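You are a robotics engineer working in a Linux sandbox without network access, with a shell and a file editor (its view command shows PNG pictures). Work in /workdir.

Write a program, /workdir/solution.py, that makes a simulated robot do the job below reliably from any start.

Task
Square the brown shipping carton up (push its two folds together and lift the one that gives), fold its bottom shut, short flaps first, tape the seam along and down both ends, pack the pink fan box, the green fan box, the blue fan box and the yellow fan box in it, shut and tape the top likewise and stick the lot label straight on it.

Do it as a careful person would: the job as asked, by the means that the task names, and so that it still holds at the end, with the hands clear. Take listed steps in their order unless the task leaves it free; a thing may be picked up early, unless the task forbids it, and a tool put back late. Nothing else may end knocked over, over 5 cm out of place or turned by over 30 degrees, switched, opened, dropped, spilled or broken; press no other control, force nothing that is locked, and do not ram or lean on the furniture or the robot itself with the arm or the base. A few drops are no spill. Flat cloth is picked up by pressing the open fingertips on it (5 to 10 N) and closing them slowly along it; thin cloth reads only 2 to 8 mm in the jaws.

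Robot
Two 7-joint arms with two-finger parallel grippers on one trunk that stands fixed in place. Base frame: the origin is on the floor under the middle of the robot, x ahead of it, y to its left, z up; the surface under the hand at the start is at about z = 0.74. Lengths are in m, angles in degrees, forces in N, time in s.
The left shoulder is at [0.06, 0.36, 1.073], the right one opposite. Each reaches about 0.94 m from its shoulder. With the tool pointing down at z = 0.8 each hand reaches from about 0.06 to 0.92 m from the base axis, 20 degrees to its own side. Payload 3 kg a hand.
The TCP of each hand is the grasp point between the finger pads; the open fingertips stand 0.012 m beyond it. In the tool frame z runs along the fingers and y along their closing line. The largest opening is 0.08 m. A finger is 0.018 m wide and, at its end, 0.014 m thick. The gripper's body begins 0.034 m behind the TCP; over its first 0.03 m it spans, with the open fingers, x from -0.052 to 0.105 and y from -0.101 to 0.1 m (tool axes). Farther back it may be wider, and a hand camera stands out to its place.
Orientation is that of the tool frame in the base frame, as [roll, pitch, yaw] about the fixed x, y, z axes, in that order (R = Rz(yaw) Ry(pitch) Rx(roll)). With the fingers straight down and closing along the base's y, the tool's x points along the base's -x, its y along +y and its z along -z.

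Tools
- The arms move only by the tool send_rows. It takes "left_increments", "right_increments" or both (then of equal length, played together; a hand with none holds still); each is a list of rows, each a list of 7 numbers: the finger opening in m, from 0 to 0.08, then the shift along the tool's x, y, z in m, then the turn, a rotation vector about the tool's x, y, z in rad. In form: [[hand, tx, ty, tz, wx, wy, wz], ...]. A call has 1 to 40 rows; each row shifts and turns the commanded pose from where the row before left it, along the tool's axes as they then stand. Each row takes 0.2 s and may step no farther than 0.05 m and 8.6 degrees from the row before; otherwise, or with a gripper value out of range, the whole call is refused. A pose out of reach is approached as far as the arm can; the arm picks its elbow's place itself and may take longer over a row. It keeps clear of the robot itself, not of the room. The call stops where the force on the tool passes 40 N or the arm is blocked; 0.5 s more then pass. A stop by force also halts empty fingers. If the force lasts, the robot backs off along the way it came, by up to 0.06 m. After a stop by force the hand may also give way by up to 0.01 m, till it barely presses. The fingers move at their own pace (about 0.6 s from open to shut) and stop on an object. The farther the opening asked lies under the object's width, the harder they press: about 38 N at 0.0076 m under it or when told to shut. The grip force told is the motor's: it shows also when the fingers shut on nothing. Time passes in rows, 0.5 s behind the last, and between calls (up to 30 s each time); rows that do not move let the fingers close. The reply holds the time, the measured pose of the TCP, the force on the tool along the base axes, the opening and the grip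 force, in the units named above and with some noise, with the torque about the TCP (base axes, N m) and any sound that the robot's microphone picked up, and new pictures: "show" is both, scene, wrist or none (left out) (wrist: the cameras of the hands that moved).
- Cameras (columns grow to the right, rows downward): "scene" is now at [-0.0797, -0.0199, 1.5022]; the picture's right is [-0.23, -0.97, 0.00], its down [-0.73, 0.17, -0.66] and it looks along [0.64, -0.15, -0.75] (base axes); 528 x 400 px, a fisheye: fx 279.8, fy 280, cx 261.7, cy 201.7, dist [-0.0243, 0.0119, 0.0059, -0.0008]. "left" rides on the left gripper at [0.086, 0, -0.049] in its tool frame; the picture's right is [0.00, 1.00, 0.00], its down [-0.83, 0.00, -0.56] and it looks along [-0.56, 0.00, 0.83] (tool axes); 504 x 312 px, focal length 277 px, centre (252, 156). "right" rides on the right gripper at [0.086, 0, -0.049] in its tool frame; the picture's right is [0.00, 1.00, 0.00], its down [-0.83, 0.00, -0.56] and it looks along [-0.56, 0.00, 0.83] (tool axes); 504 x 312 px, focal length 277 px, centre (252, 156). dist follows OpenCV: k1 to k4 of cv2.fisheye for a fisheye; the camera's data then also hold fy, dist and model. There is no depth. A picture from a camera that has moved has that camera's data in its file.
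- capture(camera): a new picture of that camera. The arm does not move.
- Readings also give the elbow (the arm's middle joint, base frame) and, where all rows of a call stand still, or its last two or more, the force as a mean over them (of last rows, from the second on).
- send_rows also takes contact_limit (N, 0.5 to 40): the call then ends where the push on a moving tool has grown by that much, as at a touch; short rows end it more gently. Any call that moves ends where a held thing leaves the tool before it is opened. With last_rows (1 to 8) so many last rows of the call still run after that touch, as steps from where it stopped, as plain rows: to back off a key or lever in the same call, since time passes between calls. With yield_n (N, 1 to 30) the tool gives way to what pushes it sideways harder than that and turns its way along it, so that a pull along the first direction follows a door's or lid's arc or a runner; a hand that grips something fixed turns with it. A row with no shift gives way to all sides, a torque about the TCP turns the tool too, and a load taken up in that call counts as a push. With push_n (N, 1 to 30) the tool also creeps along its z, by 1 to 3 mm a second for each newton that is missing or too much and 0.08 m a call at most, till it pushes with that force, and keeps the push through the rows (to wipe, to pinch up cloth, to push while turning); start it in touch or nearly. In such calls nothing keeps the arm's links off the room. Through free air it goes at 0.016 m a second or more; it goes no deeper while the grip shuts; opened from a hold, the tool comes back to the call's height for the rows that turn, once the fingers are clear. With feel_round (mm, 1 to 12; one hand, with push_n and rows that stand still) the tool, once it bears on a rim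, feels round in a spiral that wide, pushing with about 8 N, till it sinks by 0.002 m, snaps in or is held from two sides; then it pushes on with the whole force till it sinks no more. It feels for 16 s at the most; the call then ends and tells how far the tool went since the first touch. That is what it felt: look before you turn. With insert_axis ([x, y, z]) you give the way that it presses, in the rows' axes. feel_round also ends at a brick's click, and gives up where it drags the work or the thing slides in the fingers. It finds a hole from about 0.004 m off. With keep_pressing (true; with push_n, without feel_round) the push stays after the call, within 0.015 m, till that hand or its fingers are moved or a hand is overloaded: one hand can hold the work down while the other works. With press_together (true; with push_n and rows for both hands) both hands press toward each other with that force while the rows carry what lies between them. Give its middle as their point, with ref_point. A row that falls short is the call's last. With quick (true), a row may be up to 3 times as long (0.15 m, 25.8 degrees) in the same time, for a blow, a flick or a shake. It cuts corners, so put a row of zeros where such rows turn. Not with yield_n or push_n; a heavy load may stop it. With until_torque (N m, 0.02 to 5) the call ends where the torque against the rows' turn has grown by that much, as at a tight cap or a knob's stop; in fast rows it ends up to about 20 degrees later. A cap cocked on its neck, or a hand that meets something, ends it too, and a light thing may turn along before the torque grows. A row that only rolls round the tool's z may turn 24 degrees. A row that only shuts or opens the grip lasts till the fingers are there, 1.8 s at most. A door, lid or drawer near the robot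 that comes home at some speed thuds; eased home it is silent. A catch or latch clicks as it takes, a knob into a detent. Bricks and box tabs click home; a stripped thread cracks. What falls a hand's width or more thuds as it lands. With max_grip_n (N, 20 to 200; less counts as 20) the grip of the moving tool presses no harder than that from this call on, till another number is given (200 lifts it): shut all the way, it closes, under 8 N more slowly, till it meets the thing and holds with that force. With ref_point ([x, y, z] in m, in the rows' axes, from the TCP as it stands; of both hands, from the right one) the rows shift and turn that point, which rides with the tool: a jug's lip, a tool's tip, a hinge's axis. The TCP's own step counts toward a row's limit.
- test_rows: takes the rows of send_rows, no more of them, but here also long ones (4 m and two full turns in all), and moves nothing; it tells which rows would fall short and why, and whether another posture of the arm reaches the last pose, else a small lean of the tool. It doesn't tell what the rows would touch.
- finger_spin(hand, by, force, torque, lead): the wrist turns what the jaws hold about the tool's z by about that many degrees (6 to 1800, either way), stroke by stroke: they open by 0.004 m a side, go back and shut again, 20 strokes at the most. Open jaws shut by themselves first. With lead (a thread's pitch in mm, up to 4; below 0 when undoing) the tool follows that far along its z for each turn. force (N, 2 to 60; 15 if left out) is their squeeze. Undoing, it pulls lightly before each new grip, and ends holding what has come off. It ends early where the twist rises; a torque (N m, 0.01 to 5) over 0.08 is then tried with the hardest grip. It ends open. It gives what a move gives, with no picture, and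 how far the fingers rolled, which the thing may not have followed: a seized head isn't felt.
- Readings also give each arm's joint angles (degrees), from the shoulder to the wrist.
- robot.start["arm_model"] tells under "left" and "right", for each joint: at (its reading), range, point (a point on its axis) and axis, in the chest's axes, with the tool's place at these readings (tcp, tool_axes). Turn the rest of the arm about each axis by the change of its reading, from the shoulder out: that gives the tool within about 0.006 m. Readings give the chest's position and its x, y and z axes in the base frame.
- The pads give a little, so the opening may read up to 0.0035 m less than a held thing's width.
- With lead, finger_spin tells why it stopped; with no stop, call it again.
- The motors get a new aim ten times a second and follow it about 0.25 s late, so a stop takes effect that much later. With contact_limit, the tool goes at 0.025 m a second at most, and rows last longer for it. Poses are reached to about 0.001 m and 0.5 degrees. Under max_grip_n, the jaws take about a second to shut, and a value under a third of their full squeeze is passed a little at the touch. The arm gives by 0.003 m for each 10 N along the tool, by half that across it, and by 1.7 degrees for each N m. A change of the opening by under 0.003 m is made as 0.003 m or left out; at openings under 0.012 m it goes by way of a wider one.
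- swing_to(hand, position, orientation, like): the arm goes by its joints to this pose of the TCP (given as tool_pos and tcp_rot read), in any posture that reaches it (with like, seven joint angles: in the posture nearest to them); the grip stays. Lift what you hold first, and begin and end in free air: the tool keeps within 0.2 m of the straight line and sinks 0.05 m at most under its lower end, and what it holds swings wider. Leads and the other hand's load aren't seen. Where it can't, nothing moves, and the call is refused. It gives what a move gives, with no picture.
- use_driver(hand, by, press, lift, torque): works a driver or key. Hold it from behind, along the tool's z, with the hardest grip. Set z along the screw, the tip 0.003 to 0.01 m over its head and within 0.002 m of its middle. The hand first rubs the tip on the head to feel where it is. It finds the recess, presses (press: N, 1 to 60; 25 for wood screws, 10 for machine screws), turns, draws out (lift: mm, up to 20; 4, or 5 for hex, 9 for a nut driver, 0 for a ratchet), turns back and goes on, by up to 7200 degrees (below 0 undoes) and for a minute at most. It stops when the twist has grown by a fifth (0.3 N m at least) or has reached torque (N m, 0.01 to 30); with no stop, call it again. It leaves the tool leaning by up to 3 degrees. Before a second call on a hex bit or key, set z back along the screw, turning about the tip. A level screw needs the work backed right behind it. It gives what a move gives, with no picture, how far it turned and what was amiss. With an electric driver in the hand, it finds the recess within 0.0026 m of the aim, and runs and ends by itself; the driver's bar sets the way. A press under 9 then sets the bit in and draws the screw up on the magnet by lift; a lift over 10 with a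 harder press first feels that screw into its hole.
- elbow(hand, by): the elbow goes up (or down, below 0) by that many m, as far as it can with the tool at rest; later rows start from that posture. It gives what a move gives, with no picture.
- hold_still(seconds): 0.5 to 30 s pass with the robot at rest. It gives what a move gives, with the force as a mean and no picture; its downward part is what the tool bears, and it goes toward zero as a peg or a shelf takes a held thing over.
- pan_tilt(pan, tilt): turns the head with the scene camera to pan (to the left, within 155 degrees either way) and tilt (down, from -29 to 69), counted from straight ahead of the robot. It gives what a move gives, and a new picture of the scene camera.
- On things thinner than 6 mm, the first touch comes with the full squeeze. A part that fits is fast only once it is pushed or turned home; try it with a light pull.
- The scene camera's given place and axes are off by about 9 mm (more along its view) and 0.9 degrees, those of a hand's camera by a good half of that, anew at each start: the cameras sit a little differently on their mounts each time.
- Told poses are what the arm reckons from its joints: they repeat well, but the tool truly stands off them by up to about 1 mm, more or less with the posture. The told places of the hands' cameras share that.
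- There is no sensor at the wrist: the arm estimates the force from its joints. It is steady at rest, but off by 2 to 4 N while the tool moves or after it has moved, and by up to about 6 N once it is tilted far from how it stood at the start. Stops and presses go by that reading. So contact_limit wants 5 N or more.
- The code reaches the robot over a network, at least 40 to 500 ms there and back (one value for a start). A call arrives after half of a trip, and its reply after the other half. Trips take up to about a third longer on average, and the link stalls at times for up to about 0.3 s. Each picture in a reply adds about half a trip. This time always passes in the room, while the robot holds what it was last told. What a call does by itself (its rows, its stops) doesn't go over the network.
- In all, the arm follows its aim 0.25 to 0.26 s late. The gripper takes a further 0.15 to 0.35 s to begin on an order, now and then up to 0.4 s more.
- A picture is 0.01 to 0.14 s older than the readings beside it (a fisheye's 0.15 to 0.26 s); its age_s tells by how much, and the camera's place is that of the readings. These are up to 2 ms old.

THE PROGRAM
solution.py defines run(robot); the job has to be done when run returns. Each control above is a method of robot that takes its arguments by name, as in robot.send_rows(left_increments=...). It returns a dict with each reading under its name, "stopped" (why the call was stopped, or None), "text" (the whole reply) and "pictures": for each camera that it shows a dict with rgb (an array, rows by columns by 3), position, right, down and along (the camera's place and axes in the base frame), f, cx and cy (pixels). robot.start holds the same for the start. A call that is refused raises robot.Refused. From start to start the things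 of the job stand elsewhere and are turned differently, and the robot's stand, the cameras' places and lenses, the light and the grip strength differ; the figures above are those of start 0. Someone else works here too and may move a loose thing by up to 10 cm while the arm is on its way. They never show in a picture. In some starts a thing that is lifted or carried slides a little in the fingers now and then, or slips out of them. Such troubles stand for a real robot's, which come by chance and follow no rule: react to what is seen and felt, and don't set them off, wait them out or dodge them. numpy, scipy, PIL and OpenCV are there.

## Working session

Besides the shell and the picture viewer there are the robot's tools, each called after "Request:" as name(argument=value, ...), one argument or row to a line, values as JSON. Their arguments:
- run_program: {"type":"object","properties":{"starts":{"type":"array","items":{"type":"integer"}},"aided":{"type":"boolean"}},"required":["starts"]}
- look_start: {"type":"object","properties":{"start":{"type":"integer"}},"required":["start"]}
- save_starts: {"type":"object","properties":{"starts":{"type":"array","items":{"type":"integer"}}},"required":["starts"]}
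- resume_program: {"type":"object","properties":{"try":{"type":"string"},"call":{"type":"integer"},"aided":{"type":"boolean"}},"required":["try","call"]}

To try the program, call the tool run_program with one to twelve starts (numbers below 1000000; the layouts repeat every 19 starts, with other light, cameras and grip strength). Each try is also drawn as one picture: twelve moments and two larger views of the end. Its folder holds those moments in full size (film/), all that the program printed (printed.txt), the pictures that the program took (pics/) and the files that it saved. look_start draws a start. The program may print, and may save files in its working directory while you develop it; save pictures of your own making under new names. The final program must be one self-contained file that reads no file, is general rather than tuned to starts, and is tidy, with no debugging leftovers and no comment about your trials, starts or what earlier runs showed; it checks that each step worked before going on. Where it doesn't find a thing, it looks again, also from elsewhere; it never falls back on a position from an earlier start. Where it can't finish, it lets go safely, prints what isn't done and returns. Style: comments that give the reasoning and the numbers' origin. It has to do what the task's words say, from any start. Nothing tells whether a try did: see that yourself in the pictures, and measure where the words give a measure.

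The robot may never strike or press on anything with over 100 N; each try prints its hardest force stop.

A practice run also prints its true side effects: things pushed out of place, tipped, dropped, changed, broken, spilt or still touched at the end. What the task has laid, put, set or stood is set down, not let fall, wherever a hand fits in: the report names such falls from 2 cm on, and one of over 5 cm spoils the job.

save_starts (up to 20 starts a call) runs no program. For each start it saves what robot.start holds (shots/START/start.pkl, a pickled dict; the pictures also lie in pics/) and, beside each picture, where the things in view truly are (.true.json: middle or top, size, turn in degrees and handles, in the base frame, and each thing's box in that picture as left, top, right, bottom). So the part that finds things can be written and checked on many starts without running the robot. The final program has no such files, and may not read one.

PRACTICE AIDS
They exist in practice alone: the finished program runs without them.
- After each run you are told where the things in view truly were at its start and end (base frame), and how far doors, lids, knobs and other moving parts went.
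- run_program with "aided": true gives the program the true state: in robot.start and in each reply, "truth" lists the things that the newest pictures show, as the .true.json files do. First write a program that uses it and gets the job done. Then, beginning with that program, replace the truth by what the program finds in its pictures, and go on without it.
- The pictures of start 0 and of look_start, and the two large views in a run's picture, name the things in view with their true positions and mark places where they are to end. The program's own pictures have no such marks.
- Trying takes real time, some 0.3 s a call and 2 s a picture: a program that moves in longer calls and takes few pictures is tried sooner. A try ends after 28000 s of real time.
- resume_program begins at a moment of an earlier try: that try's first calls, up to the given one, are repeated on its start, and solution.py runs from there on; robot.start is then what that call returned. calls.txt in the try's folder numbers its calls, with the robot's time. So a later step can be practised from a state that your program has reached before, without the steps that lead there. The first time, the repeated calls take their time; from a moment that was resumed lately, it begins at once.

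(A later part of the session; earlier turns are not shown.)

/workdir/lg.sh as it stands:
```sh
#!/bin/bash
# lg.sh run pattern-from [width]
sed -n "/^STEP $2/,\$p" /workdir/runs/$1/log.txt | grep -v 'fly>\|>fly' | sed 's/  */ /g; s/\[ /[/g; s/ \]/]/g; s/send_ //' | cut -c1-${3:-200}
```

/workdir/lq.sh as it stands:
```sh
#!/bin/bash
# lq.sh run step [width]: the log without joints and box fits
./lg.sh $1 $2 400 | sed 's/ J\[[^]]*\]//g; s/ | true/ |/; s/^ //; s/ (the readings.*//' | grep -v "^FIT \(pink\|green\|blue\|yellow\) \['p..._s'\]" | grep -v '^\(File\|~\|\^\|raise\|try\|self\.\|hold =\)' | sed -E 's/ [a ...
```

Request:
run_program(
  starts=[19,21,24,25,26,27,32,35],
  aided=true,
)

```text
start 19: the program ran to its end; ended at 611 s after 298 calls; force stops 0; side effects: pk carton back bottom is still touched; pk carton front bottom is still touched; picture: runs/085_start19/film.png
truly, at the start (base frame, m): brown shipping carton middle [0.519, -0.296, 0.742], turned -88.0 degrees; pink fan box middle [0.613, -0.118, 0.759], turned -167.0 degrees; brown shipping carton inside top [0.474, -0.298, 0.828], turned -88.0 degrees; green fan box middle [0.51, -0.023, 0.759], turned 9.0 degrees; blue fan box middle [0.646, 0.09, 0.759], turned 178.0 degrees; yellow fan box middle [0.855, 0.087, 0.759], turned -49.0 degrees; lot label middle [0.762, -0.162, 0.815], turned -75.0 degrees; brown shipping carton back wall middle [0.526, -0.466, 0.752], turned to 178.0 degrees (shut 90.0, open 0.0); brown shipping carton back top flap middle [0.62, -0.462, 0.752], turned to 0.0 degrees (shut 90.0, open 0.0); brown shipping carton front top flap middle [0.612, -0.292, 0.742], turned to 0.0 degrees (shut 90.0, open 0.0); brown shipping carton left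 top flap middle [0.607, -0.257, 0.749], turned to 0.0 degrees (shut 90.0, open 0.0); brown shipping carton left wall middle [0.517, -0.261, 0.749], turned to 2.0 degrees (shut 90.0, open 0.0); brown shipping carton back bottom flap middle [0.432, -0.47, 0.752], turned to 0.0 degrees (shut 90.0, open 0.0); brown shipping carton front bottom flap middle [0.425, -0.3, 0.742], turned to 0.0 degrees (shut 90.0, open 0.0); brown shipping carton left bottom flap middle [0.427, -0.265, 0.749], turned to 0.0 degrees (shut 90.0, open 0.0); label feeder middle [0.787, -0.156, 0.777], turned -75.0 degrees
truly, at the end (base frame, m): brown shipping carton middle [0.273, -0.202, 0.805], turned -156.0 degrees; pink fan box middle [0.6, 0.199, 0.759], turned -180.0 degrees; brown shipping carton inside top [0.268, -0.283, 0.858], turned -156.0 degrees; green fan box middle [0.479, 0.052, 0.759], turned 90.0 degrees; blue fan box middle [0.646, 0.09, 0.759], turned 178.0 degrees; yellow fan box middle [0.855, 0.087, 0.759], turned -49.0 degrees; lot label middle [0.762, -0.162, 0.815], turned -75.0 degrees; brown shipping carton back bottom flap middle [0.253, -0.351, 0.904], turned to 23.9 degrees (shut 90.0, open 0.0); brown shipping carton back wall middle [0.314, -0.368, 0.837], turned to 92.3 degrees (shut 90.0, open 0.0); brown shipping carton left bottom flap middle [0.323, -0.257, 0.903], turned to 90.9 degrees (shut 90.0, open 0.0); brown shipping carton left wall middle [0.383, -0.244, 0.892], turned to 87.7 degrees (shut 90.0, open 0.0)
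truly, parts that move: brown shipping carton back wall turns from 90 (shut) to 0 (open) degrees: 178 at the start, 45.8 to 178 on the way, 92.3 at the end; brown shipping carton back top flap turns from 90 (shut) to 0 (open) degrees: 0 at the start, -0.3 to 2.9 on the way, 0.3 at the end; brown shipping carton front top flap turns from 90 (shut) to 0 (open) degrees: 0 at the start, -0.2 to 20.1 on the way, 7.8 at the end; brown shipping carton left top flap turns from 90 (shut) to 0 (open) degrees: 0 at the start, 0 to 0.2 on the way, 0.1 at the end; brown shipping carton left wall turns from 90 (shut) to 0 (open) degrees: 2 at the start, 2 to 134.2 on the way, 87.7 at the end; brown shipping carton back bottom flap turns from 90 (shut) to 0 (open) degrees: 0 at the start, 0 to 82.4 on the way, 23.9 at the end; brown shipping carton front bottom flap turns from 90 (shut) to 0 (open) degrees: 0 at the start, 0 to 91.1 on the way, 54.3 at the end; brown shipping carton left bottom flap turns from 90 (shut) to 0 (open) degrees: 0 at the start, 0 to 150.7 on the way, 90.9 at the end
Trying again because the carton does not stand as it should.
Trying again because the carton does not stand as it should.
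Trying again because the carton does not stand as it should.
TROUBLE in 5 tape the bottom : the carton does not stand as it should

start 21: the program ran to its end; ended at 1234 s after 579 calls; force stops 0; side effects: none; picture: runs/085_start21/film.png
truly, at the start (base frame, m): brown shipping carton middle [0.7, -0.261, 0.742], turned -89.0 degrees; pink fan box middle [0.568, -0.053, 0.759], turned 172.0 degrees; brown shipping carton inside top [0.655, -0.262, 0.828], turned -89.0 degrees; green fan box middle [0.562, 0.035, 0.759], turned -10.0 degrees; blue fan box middle [0.627, 0.206, 0.759], turned -40.0 degrees; yellow fan box middle [0.84, 0.186, 0.759], turned -49.0 degrees; lot label middle [0.775, 0.002, 0.815], turned -65.0 degrees; label feeder middle [0.799, 0.013, 0.777], turned -65.0 degrees; brown shipping carton back bottom flap middle [0.61, -0.433, 0.752], turned to 0.0 degrees (shut 90.0, open 0.0); brown shipping carton front bottom flap middle [0.606, -0.263, 0.742], turned to 0.0 degrees (shut 90.0, open 0.0); brown shipping carton left bottom flap middle [0.609, -0.228, 0.749], turned to 0.0 degrees (shut 90.0, open 0.0); brown shipping carton back wall middle [0.704, -0.431, 0.752], turned to 178.0 degrees (shut 90.0, open 0.0); brown shipping carton left wall middle [0.699, -0.226, 0.749], turned to 2.0 degrees (shut 90.0, open 0.0); brown shipping carton back top flap middle [0.798, -0.429, 0.752], turned to 0.0 degrees (shut 90.0, open 0.0); brown shipping carton front top flap middle [0.794, -0.259, 0.742], turned to 0.0 degrees (shut 90.0, open 0.0); brown shipping carton left top flap middle [0.789, -0.224, 0.749], turned to 0.0 degrees (shut 90.0, open 0.0)
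truly, at the end (base frame, m): brown shipping carton middle [0.672, -0.149, 0.792], turned -97.0 degrees; pink fan box middle [0.585, -0.234, 0.766], turned 171.0 degrees; green fan box middle [0.51, 0.137, 0.759], turned -90.0 degrees; blue fan box middle [0.627, 0.206, 0.759], turned -40.0 degrees; yellow fan box middle [0.84, 0.186, 0.759], turned -49.0 degrees; lot label middle [0.775, 0.002, 0.815], turned -65.0 degrees
truly, parts that move: brown shipping carton back bottom flap turns from 90 (shut) to 0 (open) degrees: 0 at the start, 0 to 90.4 on the way, 90.3 at the end; brown shipping carton front bottom flap turns from 90 (shut) to 0 (open) degrees: 0 at the start, 0 to 90.4 on the way, 90.3 at the end; brown shipping carton left bottom flap turns from 90 (shut) to 0 (open) degrees: 0 at the start, 0 to 154.4 on the way, 90.7 at the end; brown shipping carton back wall turns from 90 (shut) to 0 (open) degrees: 178 at the start, 45.9 to 178 on the way, 92.2 at the end; brown shipping carton left wall turns from 90 (shut) to 0 (open) degrees: 2 at the start, 2 to 134.1 on the way, 87.8 at the end; brown shipping carton back top flap turns from 90 (shut) to 0 (open) degrees: 0 at the start, 0 to 2.4 on the way, 0.6 at the end; brown shipping carton front top flap turns from 90 (shut) to 0 (open) degrees: 0 at the start, 0 to 6.3 on the way, 0.9 at the end; brown shipping carton left top flap turns from 90 (shut) to 0 (open) degrees: 0 at the start, 0 to 0 on the way, 0 at the end
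Trying again because the left arm finds no way to [ 0.65 -0.12  1.1 ].
Trying again because a short flap has not stayed down.
Trying again because a short flap has not stayed down.
Trying again because a short flap has not stayed down.
Trying again because the green fan box could not be picked up.
Trying again because the green fan box could not be picked up.
Trying again because the green fan box could not be picked up.
TROUBLE in 9 pack the green fan box : the green fan box could not be picked up

start 24: the program ran to its end; ended at 228 s after 147 calls; force stops 0; side effects: none; picture: runs/085_start24/film.png
truly, at the start (base frame, m): brown shipping carton middle [0.683, -0.137, 0.742], turned -107.0 degrees; pink fan box middle [0.56, 0.051, 0.759], turned -16.0 degrees; brown shipping carton inside top [0.64, -0.124, 0.828], turned -107.0 degrees; green fan box middle [0.669, 0.16, 0.759], turned 3.0 degrees; blue fan box middle [0.653, 0.298, 0.759], turned -6.0 degrees; yellow fan box middle [0.814, 0.331, 0.759], turned -134.0 degrees; lot label middle [0.814, 0.098, 0.815], turned -79.0 degrees; brown shipping carton back bottom flap middle [0.543, -0.272, 0.752], turned to 0.0 degrees (shut 90.0, open 0.0); brown shipping carton front bottom flap middle [0.593, -0.109, 0.742], turned to 0.0 degrees (shut 90.0, open 0.0); brown shipping carton back wall middle [0.632, -0.3, 0.752], turned to 178.0 degrees (shut 90.0, open 0.0); brown shipping carton left bottom flap middle [0.608, -0.077, 0.749], turned to 0.0 degrees (shut 90.0, open 0.0); brown shipping carton left wall middle [0.693, -0.104, 0.749], turned to 2.0 degrees (shut 90.0, open 0.0); brown shipping carton back top flap middle [0.722, -0.327, 0.752], turned to 0.0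 degrees (shut 90.0, open 0.0); brown shipping carton front top flap middle [0.773, -0.165, 0.742], turned to 0.0 degrees (shut 90.0, open 0.0); brown shipping carton left top flap middle [0.779, -0.131, 0.749], turned to 0.0 degrees (shut 90.0, open 0.0)
truly, at the end (base frame, m): brown shipping carton middle [0.683, -0.137, 0.742], turned -107.0 degrees; pink fan box middle [0.511, 0.08, 0.759], turned -90.0 degrees; brown shipping carton inside top [0.64, -0.124, 0.828], turned -107.0 degrees; green fan box middle [0.669, 0.16, 0.759], turned 3.0 degrees; blue fan box middle [0.653, 0.298, 0.759], turned -6.0 degrees; yellow fan box middle [0.814, 0.331, 0.759], turned -134.0 degrees; lot label middle [0.814, 0.098, 0.815], turned -79.0 degrees
truly, parts that move: brown shipping carton back bottom flap turns from 90 (shut) to 0 (open) degrees: 0 at the start, 0 to 0 on the way, 0 at the end; brown shipping carton front bottom flap turns from 90 (shut) to 0 (open) degrees: 0 at the start, 0 to 0 on the way, 0 at the end; brown shipping carton back wall turns from 90 (shut) to 0 (open) degrees: 178 at the start, 178 to 178 on the way, 178 at the end; brown shipping carton left bottom flap turns from 90 (shut) to 0 (open) degrees: 0 at the start, 0 to 0 on the way, 0 at the end; brown shipping carton left wall turns from 90 (shut) to 0 (open) degrees: 2 at the start, 2 to 2 on the way, 2 at the end; brown shipping carton back top flap turns from 90 (shut) to 0 (open) degrees: 0 at the start, 0 to 0 on the way, 0 at the end; brown shipping carton front top flap turns from 90 (shut) to 0 (open) degrees: 0 at the start, 0 to 0 on the way, 0 at the end; brown shipping carton left top flap turns from 90 (shut) to 0 (open) degrees: 0 at the start, 0 to 0 on the way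, 0 at the end
Trying again because the right arm finds no way to [ 0.64 -0.31  1.1 ].
Trying again because the right arm finds no way to [ 0.64 -0.31  1.1 ].
Trying again because the right arm finds no way to [ 0.64 -0.31  1.1 ].
TROUBLE in 1 square the carton up : the right arm finds no way to [ 0.64 -0.31  1.1 ]

start 25: the program ran to its end; ended at 276 s after 171 calls; force stops 0; side effects: none; picture: runs/085_start25/film.png
truly, at the start (base frame, m): pink fan box middle [0.647, 0.043, 0.759], turned 21.0 degrees; brown shipping carton inside top [0.636, -0.197, 0.828], turned -61.0 degrees; green fan box middle [0.615, 0.167, 0.759], turned 146.0 degrees; blue fan box middle [0.621, 0.346, 0.759], turned 123.0 degrees; yellow fan box middle [0.858, 0.215, 0.759], turned -4.0 degrees; lot label middle [0.799, 0.08, 0.815], turned -115.0 degrees; brown shipping carton left bottom flap middle [0.579, -0.188, 0.749], turned to 0.0 degrees (shut 90.0, open 0.0); brown shipping carton left wall middle [0.657, -0.144, 0.749], turned to 2.0 degrees (shut 90.0, open 0.0); brown shipping carton front bottom flap middle [0.593, -0.221, 0.742], turned to 0.0 degrees (shut 90.0, open 0.0); brown shipping carton left top flap middle [0.736, -0.1, 0.749], turned to 0.0 degrees (shut 90.0, open 0.0); brown shipping carton front top flap middle [0.756, -0.129, 0.742], turned to 0.0 degrees (shut 90.0, open 0.0); brown shipping carton back bottom flap middle [0.676, -0.369, 0.752], turned to 0.0 degrees (shut 90.0, open 0.0); brown shipping carton back wall middle [0.758, -0.323, 0.752], turned to 178.0 degrees (shut 90.0, open 0.0); brown shipping carton back top flap middle [0.839, -0.277, 0.752], turned to 0.0 degrees (shut 90.0, open 0.0); label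 feeder middle [0.823, 0.069, 0.777], turned -115.0 degrees
truly, at the end (base frame, m): pink fan box middle [0.812, 0.32, 0.759], turned 0.0 degrees; brown shipping carton inside top [0.6, -0.149, 0.828], turned -79.0 degrees; green fan box middle [0.615, 0.167, 0.759], turned 146.0 degrees; blue fan box middle [0.621, 0.346, 0.759], turned 123.0 degrees; yellow fan box middle [0.858, 0.215, 0.759], turned -4.0 degrees; lot label middle [0.799, 0.08, 0.815], turned -115.0 degrees
truly, parts that move: brown shipping carton left bottom flap turns from 90 (shut) to 0 (open) degrees: 0 at the start, 0 to 0 on the way, 0 at the end; brown shipping carton left wall turns from 90 (shut) to 0 (open) degrees: 2 at the start, 2 to 2 on the way, 2 at the end; brown shipping carton front bottom flap turns from 90 (shut) to 0 (open) degrees: 0 at the start, 0 to 0 on the way, 0 at the end; brown shipping carton left top flap turns from 90 (shut) to 0 (open) degrees: 0 at the start, 0 to 0 on the way, 0 at the end; brown shipping carton front top flap turns from 90 (shut) to 0 (open) degrees: 0 at the start, 0 to 0 on the way, 0 at the end; brown shipping carton back bottom flap turns from 90 (shut) to 0 (open) degrees: 0 at the start, 0 to 0.5 on the way, 0.4 at the end; brown shipping carton back wall turns from 90 (shut) to 0 (open) degrees: 178 at the start, 178 to 178 on the way, 178 at the end; brown shipping carton back top flap turns from 90 (shut) to 0 (open) degrees: 0 at the start, 0 to 0 on the way, 0 at the end
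Trying again because the right arm finds no way to [ 0.65 -0.31  1.1 ].
Trying again because the right arm finds no way to [ 0.65 -0.31  1.1 ].
Trying again because the right arm finds no way to [ 0.65 -0.31  1.1 ].
TROUBLE in 1 square the carton up : the right arm finds no way to [ 0.65 -0.31  1.1 ]

start 26: the program ran to its end; ended at 1118 s after 591 calls; force stops 1, the hardest at 62 N; side effects: none; picture: runs/085_start26/film.png
truly, at the start (base frame, m): pink fan box middle [0.53, -0.119, 0.759], turned 0.0 degrees; brown shipping carton inside top [0.517, -0.312, 0.828], turned -83.0 degrees; green fan box middle [0.544, 0.019, 0.759], turned -157.0 degrees; blue fan box middle [0.561, 0.169, 0.759], turned -159.0 degrees; yellow fan box middle [0.765, 0.082, 0.759], turned -47.0 degrees; lot label middle [0.745, -0.101, 0.815], turned -64.0 degrees; brown shipping carton left bottom flap middle [0.468, -0.282, 0.749], turned to 0.0 degrees (shut 90.0, open 0.0); brown shipping carton front bottom flap middle [0.469, -0.318, 0.742], turned to 0.0 degrees (shut 90.0, open 0.0); brown shipping carton back bottom flap middle [0.488, -0.486, 0.752], turned to 0.0 degrees (shut 90.0, open 0.0); brown shipping carton left wall middle [0.558, -0.272, 0.749], turned to 2.0 degrees (shut 90.0, open 0.0); brown shipping carton back wall middle [0.582, -0.476, 0.752], turned to 178.0 degrees (shut 90.0, open 0.0); brown shipping carton left top flap middle [0.647, -0.261, 0.749], turned to 0.0 degrees (shut 90.0, open 0.0); brown shipping carton front top flap middle [0.655, -0.296, 0.742], turned to 0.0 degrees (shut 90.0, open 0.0); label feeder middle [0.768, -0.089, 0.777], turned -64.0 degrees; brown shipping carton back top flap middle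 [0.675, -0.465, 0.752], turned to 0.0 degrees (shut 90.0, open 0.0)
truly, at the end (base frame, m): brown shipping carton middle [0.383, -0.076, 0.876], turned -146.0 degrees; pink fan box middle [0.75, 0.228, 0.759], turned 0.0 degrees; green fan box middle [0.398, 0.061, 0.759], turned -106.0 degrees; blue fan box middle [0.561, 0.169, 0.759], turned -159.0 degrees; yellow fan box middle [0.765, 0.082, 0.759], turned -47.0 degrees; lot label middle [0.745, -0.101, 0.815], turned -64.0 degrees; red tape gun middle [0.516, -0.693, 0.789], turned -79.0 degrees; brown shipping carton back bottom flap middle [0.467, -0.211, 0.968], turned to 19.7 degrees (shut 90.0, open 0.0)
truly, parts that move: brown shipping carton left bottom flap turns from 90 (shut) to 0 (open) degrees: 0 at the start, 0 to 150.5 on the way, 91.2 at the end; brown shipping carton front bottom flap turns from 90 (shut) to 0 (open) degrees: 0 at the start, 0 to 79.7 on the way, 41.4 at the end; brown shipping carton back bottom flap turns from 90 (shut) to 0 (open) degrees: 0 at the start, 0 to 80.6 on the way, 19.7 at the end; brown shipping carton left wall turns from 90 (shut) to 0 (open) degrees: 2 at the start, 2 to 134.8 on the way, 87.8 at the end; brown shipping carton back wall turns from 90 (shut) to 0 (open) degrees: 178 at the start, 45.2 to 178 on the way, 92.2 at the end; brown shipping carton left top flap turns from 90 (shut) to 0 (open) degrees: 0 at the start, 0 to 0 on the way, 0 at the end; brown shipping carton front top flap turns from 90 (shut) to 0 (open) degrees: 0 at the start, 0 to 13.4 on the way, 0.9 at the end; brown shipping carton back top flap turns from 90 (shut) to 0 (open) degrees: 0 at the start, -0.1 to 2.1 on the way, 1.3 at the end
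Trying again because a move ended early (stopped in row 33 (right hand): the force on the tool passed its limit at 62 N (the readings are from after the stop); the commanded pose is now the measured one).
Trying again because the tape gun could not be picked up.
Trying again because the tape gun was not found.
TROUBLE in 5 tape the bottom : the tape gun was not found

start 27: the program ran to its end; ended at 1375 s after 719 calls; force stops 1, the hardest at 44 N; side effects: none; picture: runs/085_start27/film.png
truly, at the start (base frame, m): brown shipping carton middle [0.637, -0.301, 0.742], turned -75.0 degrees; pink fan box middle [0.654, -0.112, 0.759], turned -179.0 degrees; brown shipping carton inside top [0.594, -0.313, 0.828], turned -75.0 degrees; green fan box middle [0.506, -0.037, 0.759], turned -13.0 degrees; blue fan box middle [0.622, 0.087, 0.759], turned -164.0 degrees; yellow fan box middle [0.821, 0.072, 0.759], turned -160.0 degrees; lot label middle [0.786, -0.105, 0.815], turned -74.0 degrees; brown shipping carton left bottom flap middle [0.541, -0.29, 0.749], turned to 0.0 degrees (shut 90.0, open 0.0); brown shipping carton front bottom flap middle [0.546, -0.325, 0.742], turned to 0.0 degrees (shut 90.0, open 0.0); brown shipping carton left wall middle [0.628, -0.267, 0.749], turned to 2.0 degrees (shut 90.0, open 0.0); brown shipping carton back bottom flap middle [0.589, -0.489, 0.752], turned to 0.0 degrees (shut 90.0, open 0.0); brown shipping carton right bottom flap middle [0.601, -0.522, 0.745], turned to -0.0 degrees (shut 90.0, open 0.0); brown shipping carton back wall middle [0.68, -0.466, 0.752], turned to 178.0 degrees (shut 90.0, open 0.0); brown shipping carton left top flap middle [0.715, -0.245, 0.749],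 turned to 0.0 degrees (shut 90.0, open 0.0); label feeder middle [0.811, -0.097, 0.777], turned -74.0 degrees; brown shipping carton front top flap middle [0.728, -0.278, 0.742], turned to 0.0 degrees (shut 90.0, open 0.0)
truly, at the end (base frame, m): brown shipping carton middle [0.456, -0.49, 0.876], turned -72.0 degrees; pink fan box middle [0.657, 0.199, 0.759], turned -180.0 degrees; green fan box middle [0.479, 0.051, 0.759], turned -90.0 degrees; blue fan box middle [0.622, 0.087, 0.759], turned -164.0 degrees; yellow fan box middle [0.821, 0.072, 0.759], turned -160.0 degrees; lot label middle [0.786, -0.105, 0.815], turned -74.0 degrees; brown shipping carton front bottom flap middle [0.489, -0.479, 0.953], turned to 53.5 degrees (shut 90.0, open 0.0); brown shipping carton right bottom flap middle [0.564, -0.538, 0.922], turned to 91.8 degrees (shut 90.0, open 0.0); brown shipping carton back bottom flap middle [0.592, -0.446, 0.957], turned to 46.1 degrees (shut 90.0, open 0.0); brown shipping carton left bottom flap middle [0.514, -0.389, 0.923], turned to 90.6 degrees (shut 90.0, open 0.0); brown shipping carton right wall middle [0.578, -0.579, 0.876], turned to 89.5 degrees (shut 90.0, open 0.0); brown shipping carton left wall middle [0.501, -0.348, 0.876], turned to 89.5 degrees (shut 90.0, open 0.0); brown shipping carton front top flap middle [0.457, -0.49, 0.783], turned to 1.5 degrees (shut 90.0, open 0.0); brown shipping carton back wall middle [0.622, -0.436, 0.876], turned to 90.5 degrees (shut 90.0, open 0.0); brown shipping carton right top flap middle [0.577, -0.579, 0.786], turned to 0.2 degrees (shut 90.0, open 0.0)
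truly, parts that move: brown shipping carton left bottom flap turns from 90 (shut) to 0 (open) degrees: 0 at the start, 0 to 149.2 on the way, 90.6 at the end; brown shipping carton front bottom flap turns from 90 (shut) to 0 (open) degrees: 0 at the start, 0 to 90.4 on the way, 53.5 at the end; brown shipping carton left wall turns from 90 (shut) to 0 (open) degrees: 2 at the start, 2 to 133.6 on the way, 89.5 at the end; brown shipping carton back bottom flap turns from 90 (shut) to 0 (open) degrees: 0 at the start, 0 to 79.9 on the way, 46.1 at the end; brown shipping carton right bottom flap turns from 90 (shut) to 0 (open) degrees: -0 at the start, -0 to 151.9 on the way, 91.8 at the end; brown shipping carton back wall turns from 90 (shut) to 0 (open) degrees: 178 at the start, 46.4 to 178 on the way, 90.5 at the end; brown shipping carton left top flap turns from 90 (shut) to 0 (open) degrees: 0 at the start, -0.1 to 0 on the way, -0.1 at the end; brown shipping carton front top flap turns from 90 (shut) to 0 (open) degrees: 0 at the start, -4.1 to 8.6 on the way, 1.5 at the end
Trying again because the left arm finds no way to [ 0.61 -0.15  1.1 ].
Trying again because a move ended early (stopped in row 2 (right hand): the force on the tool passed its limit at 44 N (the readings are from after the stop); the commanded pose is now the measured one).
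Trying again because the tape gun could not be picked up.
Trying again because the tape gun could not be picked up.
TROUBLE in 5 tape the bottom : the tape gun could not be picked up

start 32: the program ran to its end; ended at 2922 s after 1191 calls; force stops 0; side effects: none; picture: runs/085_start32/film.png
truly, at the start (base frame, m): brown shipping carton middle [0.595, -0.17, 0.742], turned -85.0 degrees; pink fan box middle [0.485, 0.046, 0.759], turned 6.0 degrees; brown shipping carton inside top [0.55, -0.174, 0.828], turned -85.0 degrees; green fan box middle [0.468, 0.143, 0.759], turned -6.0 degrees; blue fan box middle [0.524, 0.286, 0.759], turned -111.0 degrees; yellow fan box middle [0.699, 0.214, 0.759], turned 10.0 degrees; lot label middle [0.683, 0.089, 0.815], turned -79.0 degrees; brown shipping carton left bottom flap middle [0.502, -0.142, 0.749], turned to 0.0 degrees (shut 90.0, open 0.0); brown shipping carton front bottom flap middle [0.501, -0.178, 0.742], turned to 0.0 degrees (shut 90.0, open 0.0); brown shipping carton left wall middle [0.592, -0.135, 0.749], turned to 2.0 degrees (shut 90.0, open 0.0); label feeder middle [0.708, 0.094, 0.777], turned -79.0 degrees; brown shipping carton left top flap middle [0.682, -0.127, 0.749], turned to 0.0 degrees (shut 90.0, open 0.0); brown shipping carton back bottom flap middle [0.516, -0.347, 0.752], turned to 0.0 degrees (shut 90.0, open 0.0); brown shipping carton front top flap middle [0.688, -0.162, 0.742], turned to 0.0 degrees (shut 90.0, open 0.0); brown shipping carton back wall middle [0.609, -0.339, 0.752], turned to 178.0 degrees (shut 90.0, open 0.0); brown shipping carton back top flap middle [0.703, -0.331, 0.752], turned to 0.0 degrees (shut 90.0, open 0.0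)
truly, at the end (base frame, m): brown shipping carton middle [0.394, 0.012, 0.876], turned -85.0 degrees; pink fan box middle [0.419, 0.348, 0.759], turned 90.0 degrees; brown shipping carton inside top [0.48, 0.019, 0.921], turned -85.0 degrees; green fan box middle [0.47, 0.164, 0.759], turned 4.0 degrees; blue fan box middle [0.524, 0.286, 0.759], turned -111.0 degrees; yellow fan box middle [0.699, 0.214, 0.759], turned 10.0 degrees; lot label middle [0.683, 0.089, 0.815], turned -79.0 degrees; brown shipping carton left wall middle [0.47, 0.141, 0.876], turned to 89.9 degrees (shut 90.0, open 0.0); brown shipping carton left bottom flap middle [0.474, 0.098, 0.92], turned to 93.8 degrees (shut 90.0, open 0.0); brown shipping carton front bottom flap middle [0.437, 0.016, 0.927], turned to 90.5 degrees (shut 90.0, open 0.0); brown shipping carton left top flap middle [0.471, 0.14, 0.787], turned to 1.4 degrees (shut 90.0, open 0.0)
truly, parts that move: brown shipping carton left bottom flap turns from 90 (shut) to 0 (open) degrees: 0 at the start, 0 to 150.1 on the way, 93.8 at the end; brown shipping carton front bottom flap turns from 90 (shut) to 0 (open) degrees: 0 at the start, 0 to 90.5 on the way, 90.5 at the end; brown shipping carton left wall turns from 90 (shut) to 0 (open) degrees: 2 at the start, 2 to 134.8 on the way, 89.9 at the end; brown shipping carton left top flap turns from 90 (shut) to 0 (open) degrees: 0 at the start, 0 to 1.9 on the way, 1.4 at the end; brown shipping carton back bottom flap turns from 90 (shut) to 0 (open) degrees: 0 at the start, 0 to 90.5 on the way, 90.5 at the end; brown shipping carton front top flap turns from 90 (shut) to 0 (open) degrees: 0 at the start, -2.1 to 9.3 on the way, 0.3 at the end; brown shipping carton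 back wall turns from 90 (shut) to 0 (open) degrees: 178 at the start, 45.2 to 178 on the way, 90.1 at the end; brown shipping carton back top flap turns from 90 (shut) to 0 (open) degrees: 0 at the start, -1.2 to 3.5 on the way, 0.3 at the end
Trying again because the tape does not stick.
Trying again because the tape does not stick.
Trying again because a move ended early (stopped in row 1 (left hand): the arm was blocked; the commanded pose is now the measured one).
TROUBLE in 5 tape the bottom : the tape does not stick

start 35: the program ran to its end; ended at 894 s after 398 calls; force stops 1, the hardest at 46 N; side effects: none; picture: runs/085_start35/film.png
truly, at the start (base frame, m): pink fan box middle [0.431, 0.01, 0.759], turned -11.0 degrees; brown shipping carton inside top [0.451, -0.217, 0.828], turned -4.0 degrees; green fan box middle [0.467, 0.1, 0.759], turned 6.0 degrees; blue fan box middle [0.566, 0.188, 0.759], turned -166.0 degrees; yellow fan box middle [0.808, 0.133, 0.759], turned -78.0 degrees; lot label middle [0.616, 0.032, 0.815], turned -78.0 degrees; brown shipping carton left wall middle [0.419, -0.17, 0.749], turned to 2.0 degrees (shut 90.0, open 0.0); brown shipping carton front bottom flap middle [0.448, -0.266, 0.742], turned to 0.0 degrees (shut 90.0, open 0.0); brown shipping carton left bottom flap middle [0.413, -0.26, 0.749], turned to 0.0 degrees (shut 90.0, open 0.0); brown shipping carton back wall middle [0.624, -0.184, 0.752], turned to 178.0 degrees (shut 90.0, open 0.0); brown shipping carton back bottom flap middle [0.617, -0.278, 0.752], turned to 0.0 degrees (shut 90.0, open 0.0); brown shipping carton front top flap middle [0.461, -0.079, 0.742], turned to 0.0 degrees (shut 90.0, open 0.0);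 brown shipping carton left top flap middle [0.426, -0.08, 0.749], turned to 0.0 degrees (shut 90.0, open 0.0); brown shipping carton back top flap middle [0.63, -0.091, 0.752], turned to 0.0 degrees (shut 90.0, open 0.0); label feeder middle [0.642, 0.037, 0.777], turned -78.0 degrees; leaflet middle [0.839, -0.327, 0.873], turned -98.0 degrees
truly, at the end (base frame, m): brown shipping carton middle [0.349, -0.194, 0.876], turned -91.0 degrees; pink fan box middle [0.597, 0.32, 0.759], turned 0.0 degrees; green fan box middle [0.422, 0.259, 0.759], turned 0.0 degrees; blue fan box middle [0.566, 0.188, 0.759], turned -166.0 degrees; yellow fan box middle [0.808, 0.133, 0.759], turned -78.0 degrees; lot label middle [0.616, 0.032, 0.815], turned -78.0 degrees; brown shipping carton right wall middle [0.433, -0.319, 0.876], turned to 88.3 degrees (shut 90.0, open 0.0); brown shipping carton right bottom flap middle [0.435, -0.276, 0.921], turned to 92.4 degrees (shut 90.0, open 0.0); red tape gun middle [0.496, -0.55, 0.769], turned 8.0 degrees; brown shipping carton front bottom flap middle [0.379, -0.194, 0.957], turned to 45.8 degrees (shut 90.0, open 0.0)
truly, parts that move: brown shipping carton left wall turns from 90 (shut) to 0 (open) degrees: 2 at the start, 2 to 135 on the way, 88.3 at the end; brown shipping carton front bottom flap turns from 90 (shut) to 0 (open) degrees: 0 at the start, 0 to 78.8 on the way, 45.8 at the end; brown shipping carton left bottom flap turns from 90 (shut) to 0 (open) degrees: 0 at the start, 0 to 153.5 on the way, 93.7 at the end; brown shipping carton back wall turns from 90 (shut) to 0 (open) degrees: 178 at the start, 45 to 178 on the way, 91.7 at the end; brown shipping carton back bottom flap turns from 90 (shut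) to 0 (open) degrees: 0 at the start, 0 to 81.7 on the way, 47.7 at the end; brown shipping carton front top flap turns from 90 (shut) to 0 (open) degrees: 0 at the start, 0 to 1.3 on the way, 0.8 at the end; brown shipping carton left top flap turns from 90 (shut) to 0 (open) degrees: 0 at the start, 0 to 0.4 on the way, 0.3 at the end; brown shipping carton back top flap turns from 90 (shut) to 0 (open) degrees: 0 at the start, -0.1 to 2.3 on the way, 2 at the end
Trying again because a move ended early (stopped in row 32 (right hand): the force on the tool passed its limit at 46 N (the readings are from after the stop); the commanded pose is now the measured one).
Trying again because a short flap has not stayed down.
Trying again because a move ended early (left hand out of reach, approached as far as the arm can).
Trying again because a move ended early (left hand out of reach, approached as far as the arm can).
Trying again because a move ended early (left hand out of reach, approached as far as the arm can).
TROUBLE in 5 tape the bottom : a move ended early (left hand out of reach, approached as far as the arm can)
```

```bash
cd /workdir; for s in 19 21 24 25 26 27 32 35; do echo "== $s"; grep -h "^STEP\|LETGO\|TROUBLE" runs/085_start$s/log.txt | sed 's/  */ /g; s/<run_path>.//; s/ (the readings.*one)//' | awk '/^STEP/{printf "S%s@%s ", $2, $0 ~ /cpu/ ? gensub(/.* ([0-9.]+) cpu.*/,"\\1",1) : ""; next} {print "\n  " substr($0,1,210)}'; echo; done 2>&1 | grep -v '^$' | head -70
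```

```text
== 19
S0@0.0 S1@49.1 S2@186.2 S3@233.9 S4@277.4 S5@319.7 
  LETGO Trouble: the carton does not stand as it should ['tape:1908', 'measure:1468']
  LETGO Trouble: the carton does not stand as it should ['measure:1468']
  LETGO Trouble: the carton does not stand as it should ['measure:1468']
  LETGO Trouble: the carton does not stand as it should ['measure:1468']
  TROUBLE the carton does not stand as it should
== 21
S0@0.0 S1@47.9 
  LETGO Trouble: the left arm finds no way to [ 0.65 -0.12 1.1 ] ['square_up:1617', 'make_room:1609', 'drag:1595']
S2@231.4 S3@276.5 
  LETGO Trouble: a short flap has not stayed down ['fold_short_flaps:1705']
  LETGO Trouble: a short flap has not stayed down ['fold_short_flaps:1705']
  LETGO Trouble: a short flap has not stayed down ['fold_short_flaps:1705']
S4@490.6 S5@532.4 S6@711.9 S7@756.5 S8@803.1 S9@871.8 
  LETGO Trouble: the green fan box could not be picked up ['pack:1928', 'pick_box:1514']
  LETGO Trouble: the green fan box could not be picked up ['pack:1928', 'pick_box:1514']
  LETGO Trouble: the green fan box could not be picked up ['pack:1928', 'pick_box:1514']
  LETGO Trouble: the green fan box could not be picked up ['pack:1928', 'pick_box:1514']
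  TROUBLE the green fan box could not be picked up
== 24
S0@0.0 S1@48.9 
  LETGO Trouble: the right arm finds no way to [ 0.64 -0.31 1.1 ] ['square_up:1617', 'make_room:1609', 'drag:1589']
  LETGO Trouble: the right arm finds no way to [ 0.64 -0.31 1.1 ] ['square_up:1617', 'make_room:1609', 'drag:1589']
  LETGO Trouble: the right arm finds no way to [ 0.64 -0.31 1.1 ] ['square_up:1617', 'make_room:1609', 'drag:1589']
  LETGO Trouble: the right arm finds no way to [ 0.64 -0.31 1.1 ] ['square_up:1617', 'make_room:1609', 'drag:1589']
  TROUBLE the right arm finds no way to [ 0.64 -0.31 1.1 ]
== 25
S0@0.0 S1@48.7 
  LETGO Trouble: the right arm finds no way to [ 0.65 -0.31 1.1 ] ['square_up:1617', 'make_room:1609', 'drag:1589']
  LETGO Trouble: the right arm finds no way to [ 0.65 -0.31 1.1 ] ['square_up:1617', 'make_room:1609', 'drag:1589']
  LETGO Trouble: the right arm finds no way to [ 0.65 -0.31 1.1 ] ['square_up:1617', 'make_room:1609', 'drag:1589']
  LETGO Trouble: the right arm finds no way to [ 0.65 -0.31 1.1 ] ['square_up:1617', 'make_room:1609', 'drag:1589']
  TROUBLE the right arm finds no way to [ 0.65 -0.31 1.1 ]
== 26
S0@0.0 S1@49.5 S2@228.8 S3@274.0 S4@317.4 S5@360.0 
  LETGO un_path>.Trouble: a move ended early (stopped in row 33 (right hand): the force on the tool passed its limit at 62 N ['tape:1907', 'return_gun:1833', 'move:528']
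  LETGO Trouble: the tape gun could not be picked up ['tape:1898', 'pick_gun:1808']
  LETGO Trouble: the tape gun was not found ['tape:1898', 'pick_gun:1794', 'sight_gun:1784']
  LETGO Trouble: the tape gun was not found ['tape:1898', 'pick_gun:1794', 'sight_gun:1784']
  TROUBLE the tape gun was not found
== 27
S0@0.0 S1@54.2 
  LETGO Trouble: the left arm finds no way to [ 0.61 -0.15 1.1 ] ['square_up:1617', 'make_room:1609', 'drag:1595']
S2@319.6 S3@370.2 S4@415.9 S5@460.2 
  LETGO run_path>.Trouble: a move ended early (stopped in row 2 (right hand): the force on the tool passed its limit at 44 N ['tape:1905', 'tape_from_right:1888', 'start_strip:1864']
  LETGO Trouble: the tape gun could not be picked up ['tape:1898', 'pick_gun:1808']
  LETGO Trouble: the tape gun could not be picked up ['tape:1898', 'pick_gun:1808']
  LETGO Trouble: the tape gun could not be picked up ['tape:1898', 'pick_gun:1808']
  TROUBLE the tape gun could not be picked up
== 32
S0@0.0 S1@52.4 S2@248.0 S3@294.3 S4@338.9 S5@382.4 
  LETGO Trouble: the tape does not stick ['tape:1909']
  LETGO Trouble: the tape does not stick ['tape:1909']
  LETGO Trouble: a move ended early (stopped in row 1 (left hand): the arm was blocked; the commanded pose is now the measured one) ['tape:1903', 'tape_from_left:1876', 'start_strip:1870']
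  LETGO Trouble: the tape does not stick ['tape:1909']
  TROUBLE the tape does not stick
== 35
S0@0.0 S1@51.2 
  LETGO un_path>.Trouble: a move ended early (stopped in row 32 (right hand): the force on the tool passed its limit at 46 N ['square_up:1617', 'make_room:1609', 'drag:1592']
S2@351.7 S3@396.7 
  LETGO Trouble: a short flap has not stayed down ['fold_short_flaps:1705']
S4@497.6 S5@540.7 
  LETGO FellShort: a move ended early (left hand out of reach, approached as far as the arm can) ['tape:1901', 'fly:1373', 'move:528']
  LETGO FellShort: a move ended early (left hand out of reach, approached as far as the arm can) ['tape:1901', 'fly:1373', 'move:528']
  LETGO FellShort: a move ended early (left hand out of reach, approached as far as the arm can) ['tape:1901', 'fly:1373', 'move:528']
  LETGO FellShort: a move ended early (left hand out of reach, approached as far as the arm can) ['tape:1901', 'fly:1373', 'move:528']
  TROUBLE a move ended early (left hand out of reach, approached as far as the arm can)
```

```bash
cd /workdir && ./lq.sh 085_start19 4 170 | grep -v "measure_hold\|sight_gun\|pick_gun\|return_gun" | head -40
```

```text
STEP 4 fold the long bottom flaps 277.4 cpu 8 carton [0.5344 -0.2023 70.0931] work [0.528 -0.2 70.]
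289.1 fold_long_flaps:1729 L [0.432 -0.135 1.] F[0 1 0] o0.060 
292.5 fold_long_flaps:1729 R [0.636 -0.27 0.999] F[0 0 2] o0.060 
296.7 fold_long_flaps:1731 L [0.507 -0.167 0.954] F[-4 2 6] o0.059 R [0.562 -0.239 0.951] F[2 -1 6] o0.059 
307.4 hold_ release_long_flaps:1718 L [0.507 -0.167 0.953] F[-3 1 5] o0.059 R [0.562 -0.239 0.95] F[2 0 5] o0.060 
311.0 release_long_flaps:1720 L [0.521 -0.042 1.05] F[-2 -2 -1] o0.060 R [0.548 -0.362 1.048] F[0 0 1] o0.060 
312.1 glide:1357 L [0.522 -0.043 1.101] F[0 2 -1] o0.060 R [0.548 -0.362 1.1] F[1 0 -1] o0.060 
FIT card ['p027_s', 'p028_l', 'p029_r'] [0.5362 -0.1987 69.3937 1.5924 87.0645 47.6006 93.0532 50.0297] m0.79 n606 | [0.456, -0.167, 0.876] -111.0 90 bbf=48.1 bw=92.3 fbf
STEP 5 tape the bottom 319.7 cpu 8 carton [0.5362 -0.1987 69.3937] work [0.528 -0.2 70.]
FIT gun ['p030_r', 'p031_s'] [0.7417 -0.7131 7.5053] m0.92 n240 | [0.74, -0.712, 0.769] 7.0 0 
FIT gun ['p032_r', 'p033_s'] [0.7407 -0.713 7.7839] m0.92 n127 | [0.74, -0.712, 0.769] 7.0 0 
351.1 tape:1899 R [0.802 -0.721 1.058] F[0 1 -4] o0.022 
FIT gun ['p034_l'] [46.5714 -0.1219 0.0028] m0.71 n97 | [0.43, -0.315, 1.201] 37.0 60 TRUEHOLD 47.4 -0.1219 0.0014
379.1 tape_from_left:1875 R [0.594 -0.044 1.164] F[1 0 -3] o0.022 
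387.6 hold_carton:1854 L [0.509 -0.27 0.942] F[1 0 15] o0.079 
388.8 start_strip:1864 R [0.595 -0.04 1.143] F[1 0 -2] o0.022 
392.2 start_strip:1866 R [0.577 -0.089 1.144] F[1 1 -3] o0.022 
393.1 start_strip:1866 R [0.577 -0.089 1.144] F[1 1 -3] o0.022 
393.9 start_strip:1866 R [0.577 -0.089 1.145] F[1 2 -2] o0.022 
394.7 start_strip:1866 R [0.577 -0.089 1.145] F[0 1 -2] o0.022 
395.5 start_strip:1866 R [0.578 -0.088 1.146] F[1 2 -3] o0.022 
396.3 start_strip:1866 R [0.578 -0.088 1.147] F[1 3 -2] o0.022 
405.0 start_strip:1869 R [0.546 -0.172 1.19] F[0 2 -2] o0.022 
406.0 start_strip:1869 R [0.544 -0.178 1.191] F[0 4 0] o0.022 
407.0 release_carton:1857 L [0.509 -0.268 0.966] F[-1 -1 -3] o0.079 
409.9 glide:1357 L [0.403 -0.094 1.004] F[0 -1 -2] o0.080 
417.7 tape_from_left:1878 R [0.453 -0.43 1.163] F[-1 2 -3] o0.022 
420.9 tape_from_left:1879 R [0.435 -0.476 1.243] F[-1 2 -2] o0.022 
428.4 tape_from_right:1887 R [0.474 -0.355 1.193] F[0 -1 0] o0.022 
435.9 hold_carton:1854 L [0.556 -0.142 0.931] F[2 1 -2] o0.080 
437.9 start_strip:1864 R [0.472 -0.356 1.156] F[1 4 28] o0.025 
441.3 start_strip:1866 R [0.49 -0.31 1.147] F[0 -1 10] o0.029 
442.2 start_strip:1866 R [0.49 -0.31 1.147] F[0 -1 9] o0.030 
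443.0 start_strip:1866 R [0.49 -0.31 1.148] F[0 -2 7] o0.030 
443.8 start_strip:1866 R [0.49 -0.311 1.148] F[0 -3 7] o0.031 
444.6 start_strip:1866 R [0.489 -0.311 1.148] F[0 -2 6] o0.031 
445.5 start_strip:1866 R [0.489 -0.311 1.148] F[0 -2 6] o0.032 
454.1 start_strip:1869 R [0.52 -0.226 1.189] F[-1 0 -4] o0.022 
455.1 start_strip:1869 R [0.522 -0.22 1.189] F[-1 0 -4] o0.022 
456.1 release_carton:1857 L [0.556 -0.142 0.966] F[0 1 -1] o0.080 
```

```bash
cd /workdir && for s in 19 21 26 27 32 35; do echo "== $s"; ./lq.sh 085_start$s 5 170 | grep "pick_gun.* G\|TRUEHOLD" | sed 's/FIT gun .*_l.\] //; s/| .*TRUEHOLD/T/; s/pick_gun:[0-9]* R //' | head -6 | paste -sd'|' | cut -c1-420; done; ./lq.sh 085_start26 5 170 | grep -v "measure_hold\|sight_gun\|pick_gun" | sed -n 4,36p
```

```text
== 19
339.6 [0.624 -0.746 0.769] F[0 2 2] o0.022 G22 |349.6 [0.802 -0.721 0.999] F[-1 1 -3] o0.022 G22 |[46.5714 -0.1219 0.0028] m0.71 n97 T 47.4 -0.1219 0.0014|[43.0235 -0.1057 0.0049] m0.71 n104 T 43.9 -0.1061 0.0030
== 21
554.1 [0.581 -0.726 0.768] F[2 1 1] o0.022 G17 |563.1 [0.782 -0.659 1.008] F[-1 -1 -1] o0.022 G36 |[83.7551 -0.1247 0.0055] m0.57 n69 T 83.8 -0.1241 0.0043|[83.1098 -0.1291 0.0056] m0.59 n73 T 82.8 -0.1281 0.0057
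== 26
379.9 [0.485 -0.71 0.768] F[0 2 -1] o0.022 G18 |389.0 [0.695 -0.682 1.008] F[0 0 -6] o0.022 G31 |[81.8221 -0.1254 0.0018] m0.58 n73 T 82.5 -0.1252 0.0015|[104.628 -0.1378 -0.0004] m0.73 n60 T 104.8 -0.1379 -0.0005
== 27
482.8 [0.566 -0.69 0.768] F[-1 1 -1] o0.022 G18 |492.1 [0.777 -0.698 1.008] F[0 -1 -8] o0.022 G38 |[81.9218 -0.1242 0.006] m0.48 n58 T 83.2 -0.1241 0.0055
== 32
403.8 [0.464 -0.603 0.768] F[0 -1 0] o0.022 G22 |413.0 [0.674 -0.568 1.007] F[-1 0 -7] o0.022 G22 |[82.0881 -0.1251 0.0036] m0.53 n65 T 82.6 -0.1252 0.0033|[79.5874 -0.1341 0.0052] m0.56 n71 T 80.2 -0.1344 0.0044|592.2 [0.462 -0.604 0.768] F[0 0 -3] o0.022 G21 |601.4 [0.672 -0.571 1.007] F[1 1 -5] o0.022 G22 
== 35
561.0 [0.384 -0.574 0.768] F[-2 2 2] o0.022 G20 |570.2 [0.595 -0.544 1.008] F[-2 -1 -6] o0.022 G40 |[81.5152 -0.126 0.0038] m0.50 n61 T 82.7 -0.1246 0.0024|651.7 [0.381 -0.585 0.768] F[0 0 1] o0.022 G20 |660.9 [0.592 -0.554 1.007] F[-1 0 -5] o0.022 G40 |[81.3058 -0.1258 0.0049] m0.51 n64 T 81.9 -0.1245 0.0037
390.4 tape:1899 R [0.695 -0.682 1.068] F[1 1 -5] o0.022 
FIT gun ['p039_l'] [81.8221 -0.1254 0.0018] m0.58 n73 | [0.364, -0.295, 1.177] 85.0 88 TRUEHOLD 82.5 -0.1252 0.0015
415.6 tape_from_left:1875 R [0.578 -0.044 1.163] F[-1 -1 -4] o0.022 
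424.4 hold_carton:1854 L [0.494 -0.274 0.946] F[-1 -8 20] o0.080 
425.7 start_strip:1864 R [0.578 -0.04 1.143] F[0 0 -5] o0.022 
429.1 start_strip:1866 R [0.561 -0.087 1.144] F[1 4 -6] o0.024 rip 
437.8 start_strip:1869 R [0.531 -0.17 1.191] F[1 6 -2] o0.025 rip 
438.8 start_strip:1869 R [0.528 -0.177 1.19] F[1 8 -3] o0.025 
439.8 release_carton:1857 L [0.492 -0.272 0.965] F[-3 -6 -3] o0.080 
443.1 glide:1357 L [0.385 -0.1 1.007] F[-2 -7 3] o0.080 snap 
450.9 tape_from_left:1878 R [0.437 -0.432 1.166] F[0 0 -2] o0.022 
453.9 tape_from_left:1879 R [0.42 -0.477 1.246] F[2 0 -4] o0.022 
461.3 tape_from_right:1887 R [0.46 -0.355 1.195] F[0 1 -5] o0.022 
468.7 hold_carton:1854 L [0.542 -0.145 0.938] F[2 -3 10] o0.080 
470.8 start_strip:1864 R [0.459 -0.359 1.146] F[0 0 -4] o0.022 
474.2 start_strip:1866 R [0.477 -0.31 1.146] F[0 0 -6] o0.022 
475.0 start_strip:1866 R [0.477 -0.31 1.146] F[0 0 -6] o0.022 
475.9 start_strip:1866 R [0.476 -0.31 1.147] F[0 0 -6] o0.022 
476.7 start_strip:1866 R [0.476 -0.31 1.148] F[0 0 -6] o0.022 
477.5 start_strip:1866 R [0.476 -0.311 1.149] F[0 0 -6] o0.022 
478.4 start_strip:1866 R [0.476 -0.311 1.149] F[1 0 -6] o0.022 
487.0 start_strip:1869 R [0.507 -0.226 1.191] F[0 -1 -6] o0.022 
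488.1 start_strip:1869 R [0.509 -0.219 1.191] F[0 -1 -5] o0.022 
489.1 release_carton:1857 L [0.54 -0.144 0.966] F[-2 -2 -3] o0.080 
491.5 glide:1357 L [0.386 -0.098 1.006] F[-3 -2 -2] o0.080 
494.8 tape_from_right:1889 R [0.509 -0.222 1.287] F[0 0 -7] o0.022 
502.2 tape_from_right:1890 R [0.457 -0.378 1.256] F[0 0 -5] o0.022 
506.3 glide:1357 L [0.386 -0.099 1.102] F[-3 -3 -2] o0.080 
FIT gun ['p040_l'] [104.628 -0.1378 -0.0004] m0.73 n60 | [0.314, -0.293, 1.173] 123.0 106 TRUEHOLD 104.8 -0.1379 -0.0005
521.9 return_gun:1829 R [0.768 -0.673 1.069] F[1 1 -5] o0.022 
524.3 return_gun:1831 R [0.769 -0.673 1.036] F[1 0 -4] o0.022 
526.1 return_gun:1832 R [0.769 -0.673 1.036] F[0 0 -4] o0.022 G18 
533.3 return_gun:1833 R [0.524 -0.707 0.929] F[1 1 3] o0.041 STOP stopped in row 33 (right hand): the force on the tool passed its limit at 62 N
```

```bash
cd /workdir && cat > solution.py <<'EOF'
def run(robot):
    def g(o,**k):
        r=robot.send_rows(left_increments=[[o,0,0,0,0,0,0]]*8,right_increments=[[o,0,0,0,0,0,0]]*8,**k)
        return r['left_finger_force'],r['right_finger_force']
    print(g(0),g(0.08),g(0,max_grip_n=20),g(0,max_grip_n=200),g(0.08),g(0))
    robot.pan_tilt(pan=150,tilt=-25)
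EOF
grep -h "G[0-9]" runs/0[4-8]*/log.txt 2>/dev/null | wc -l; for d in runs/0[6-8]*; do echo -n "${d#runs/}:$(grep -o ' G[0-9]*' $d/log.txt 2>/dev/null | sort -u | tr -d ' G' | paste -sd,) "; done | tr ' ' '\n' | grep -v ':$' | sed 's/^[0-9]*_//' | sort -u | paste -sd' '
```

```text
148
start19:0,22 start1:0,16,26,27 start1:0,16,27 start1:16,27 start21:0,17,22,28,36 start24:0,18 start25:0,21 start26:0,18,19,31 start27:0,18,38 start32:0,21,22 start35:0,19,20,40 start3:0,20,39 start4:0,17,21,43,44
```

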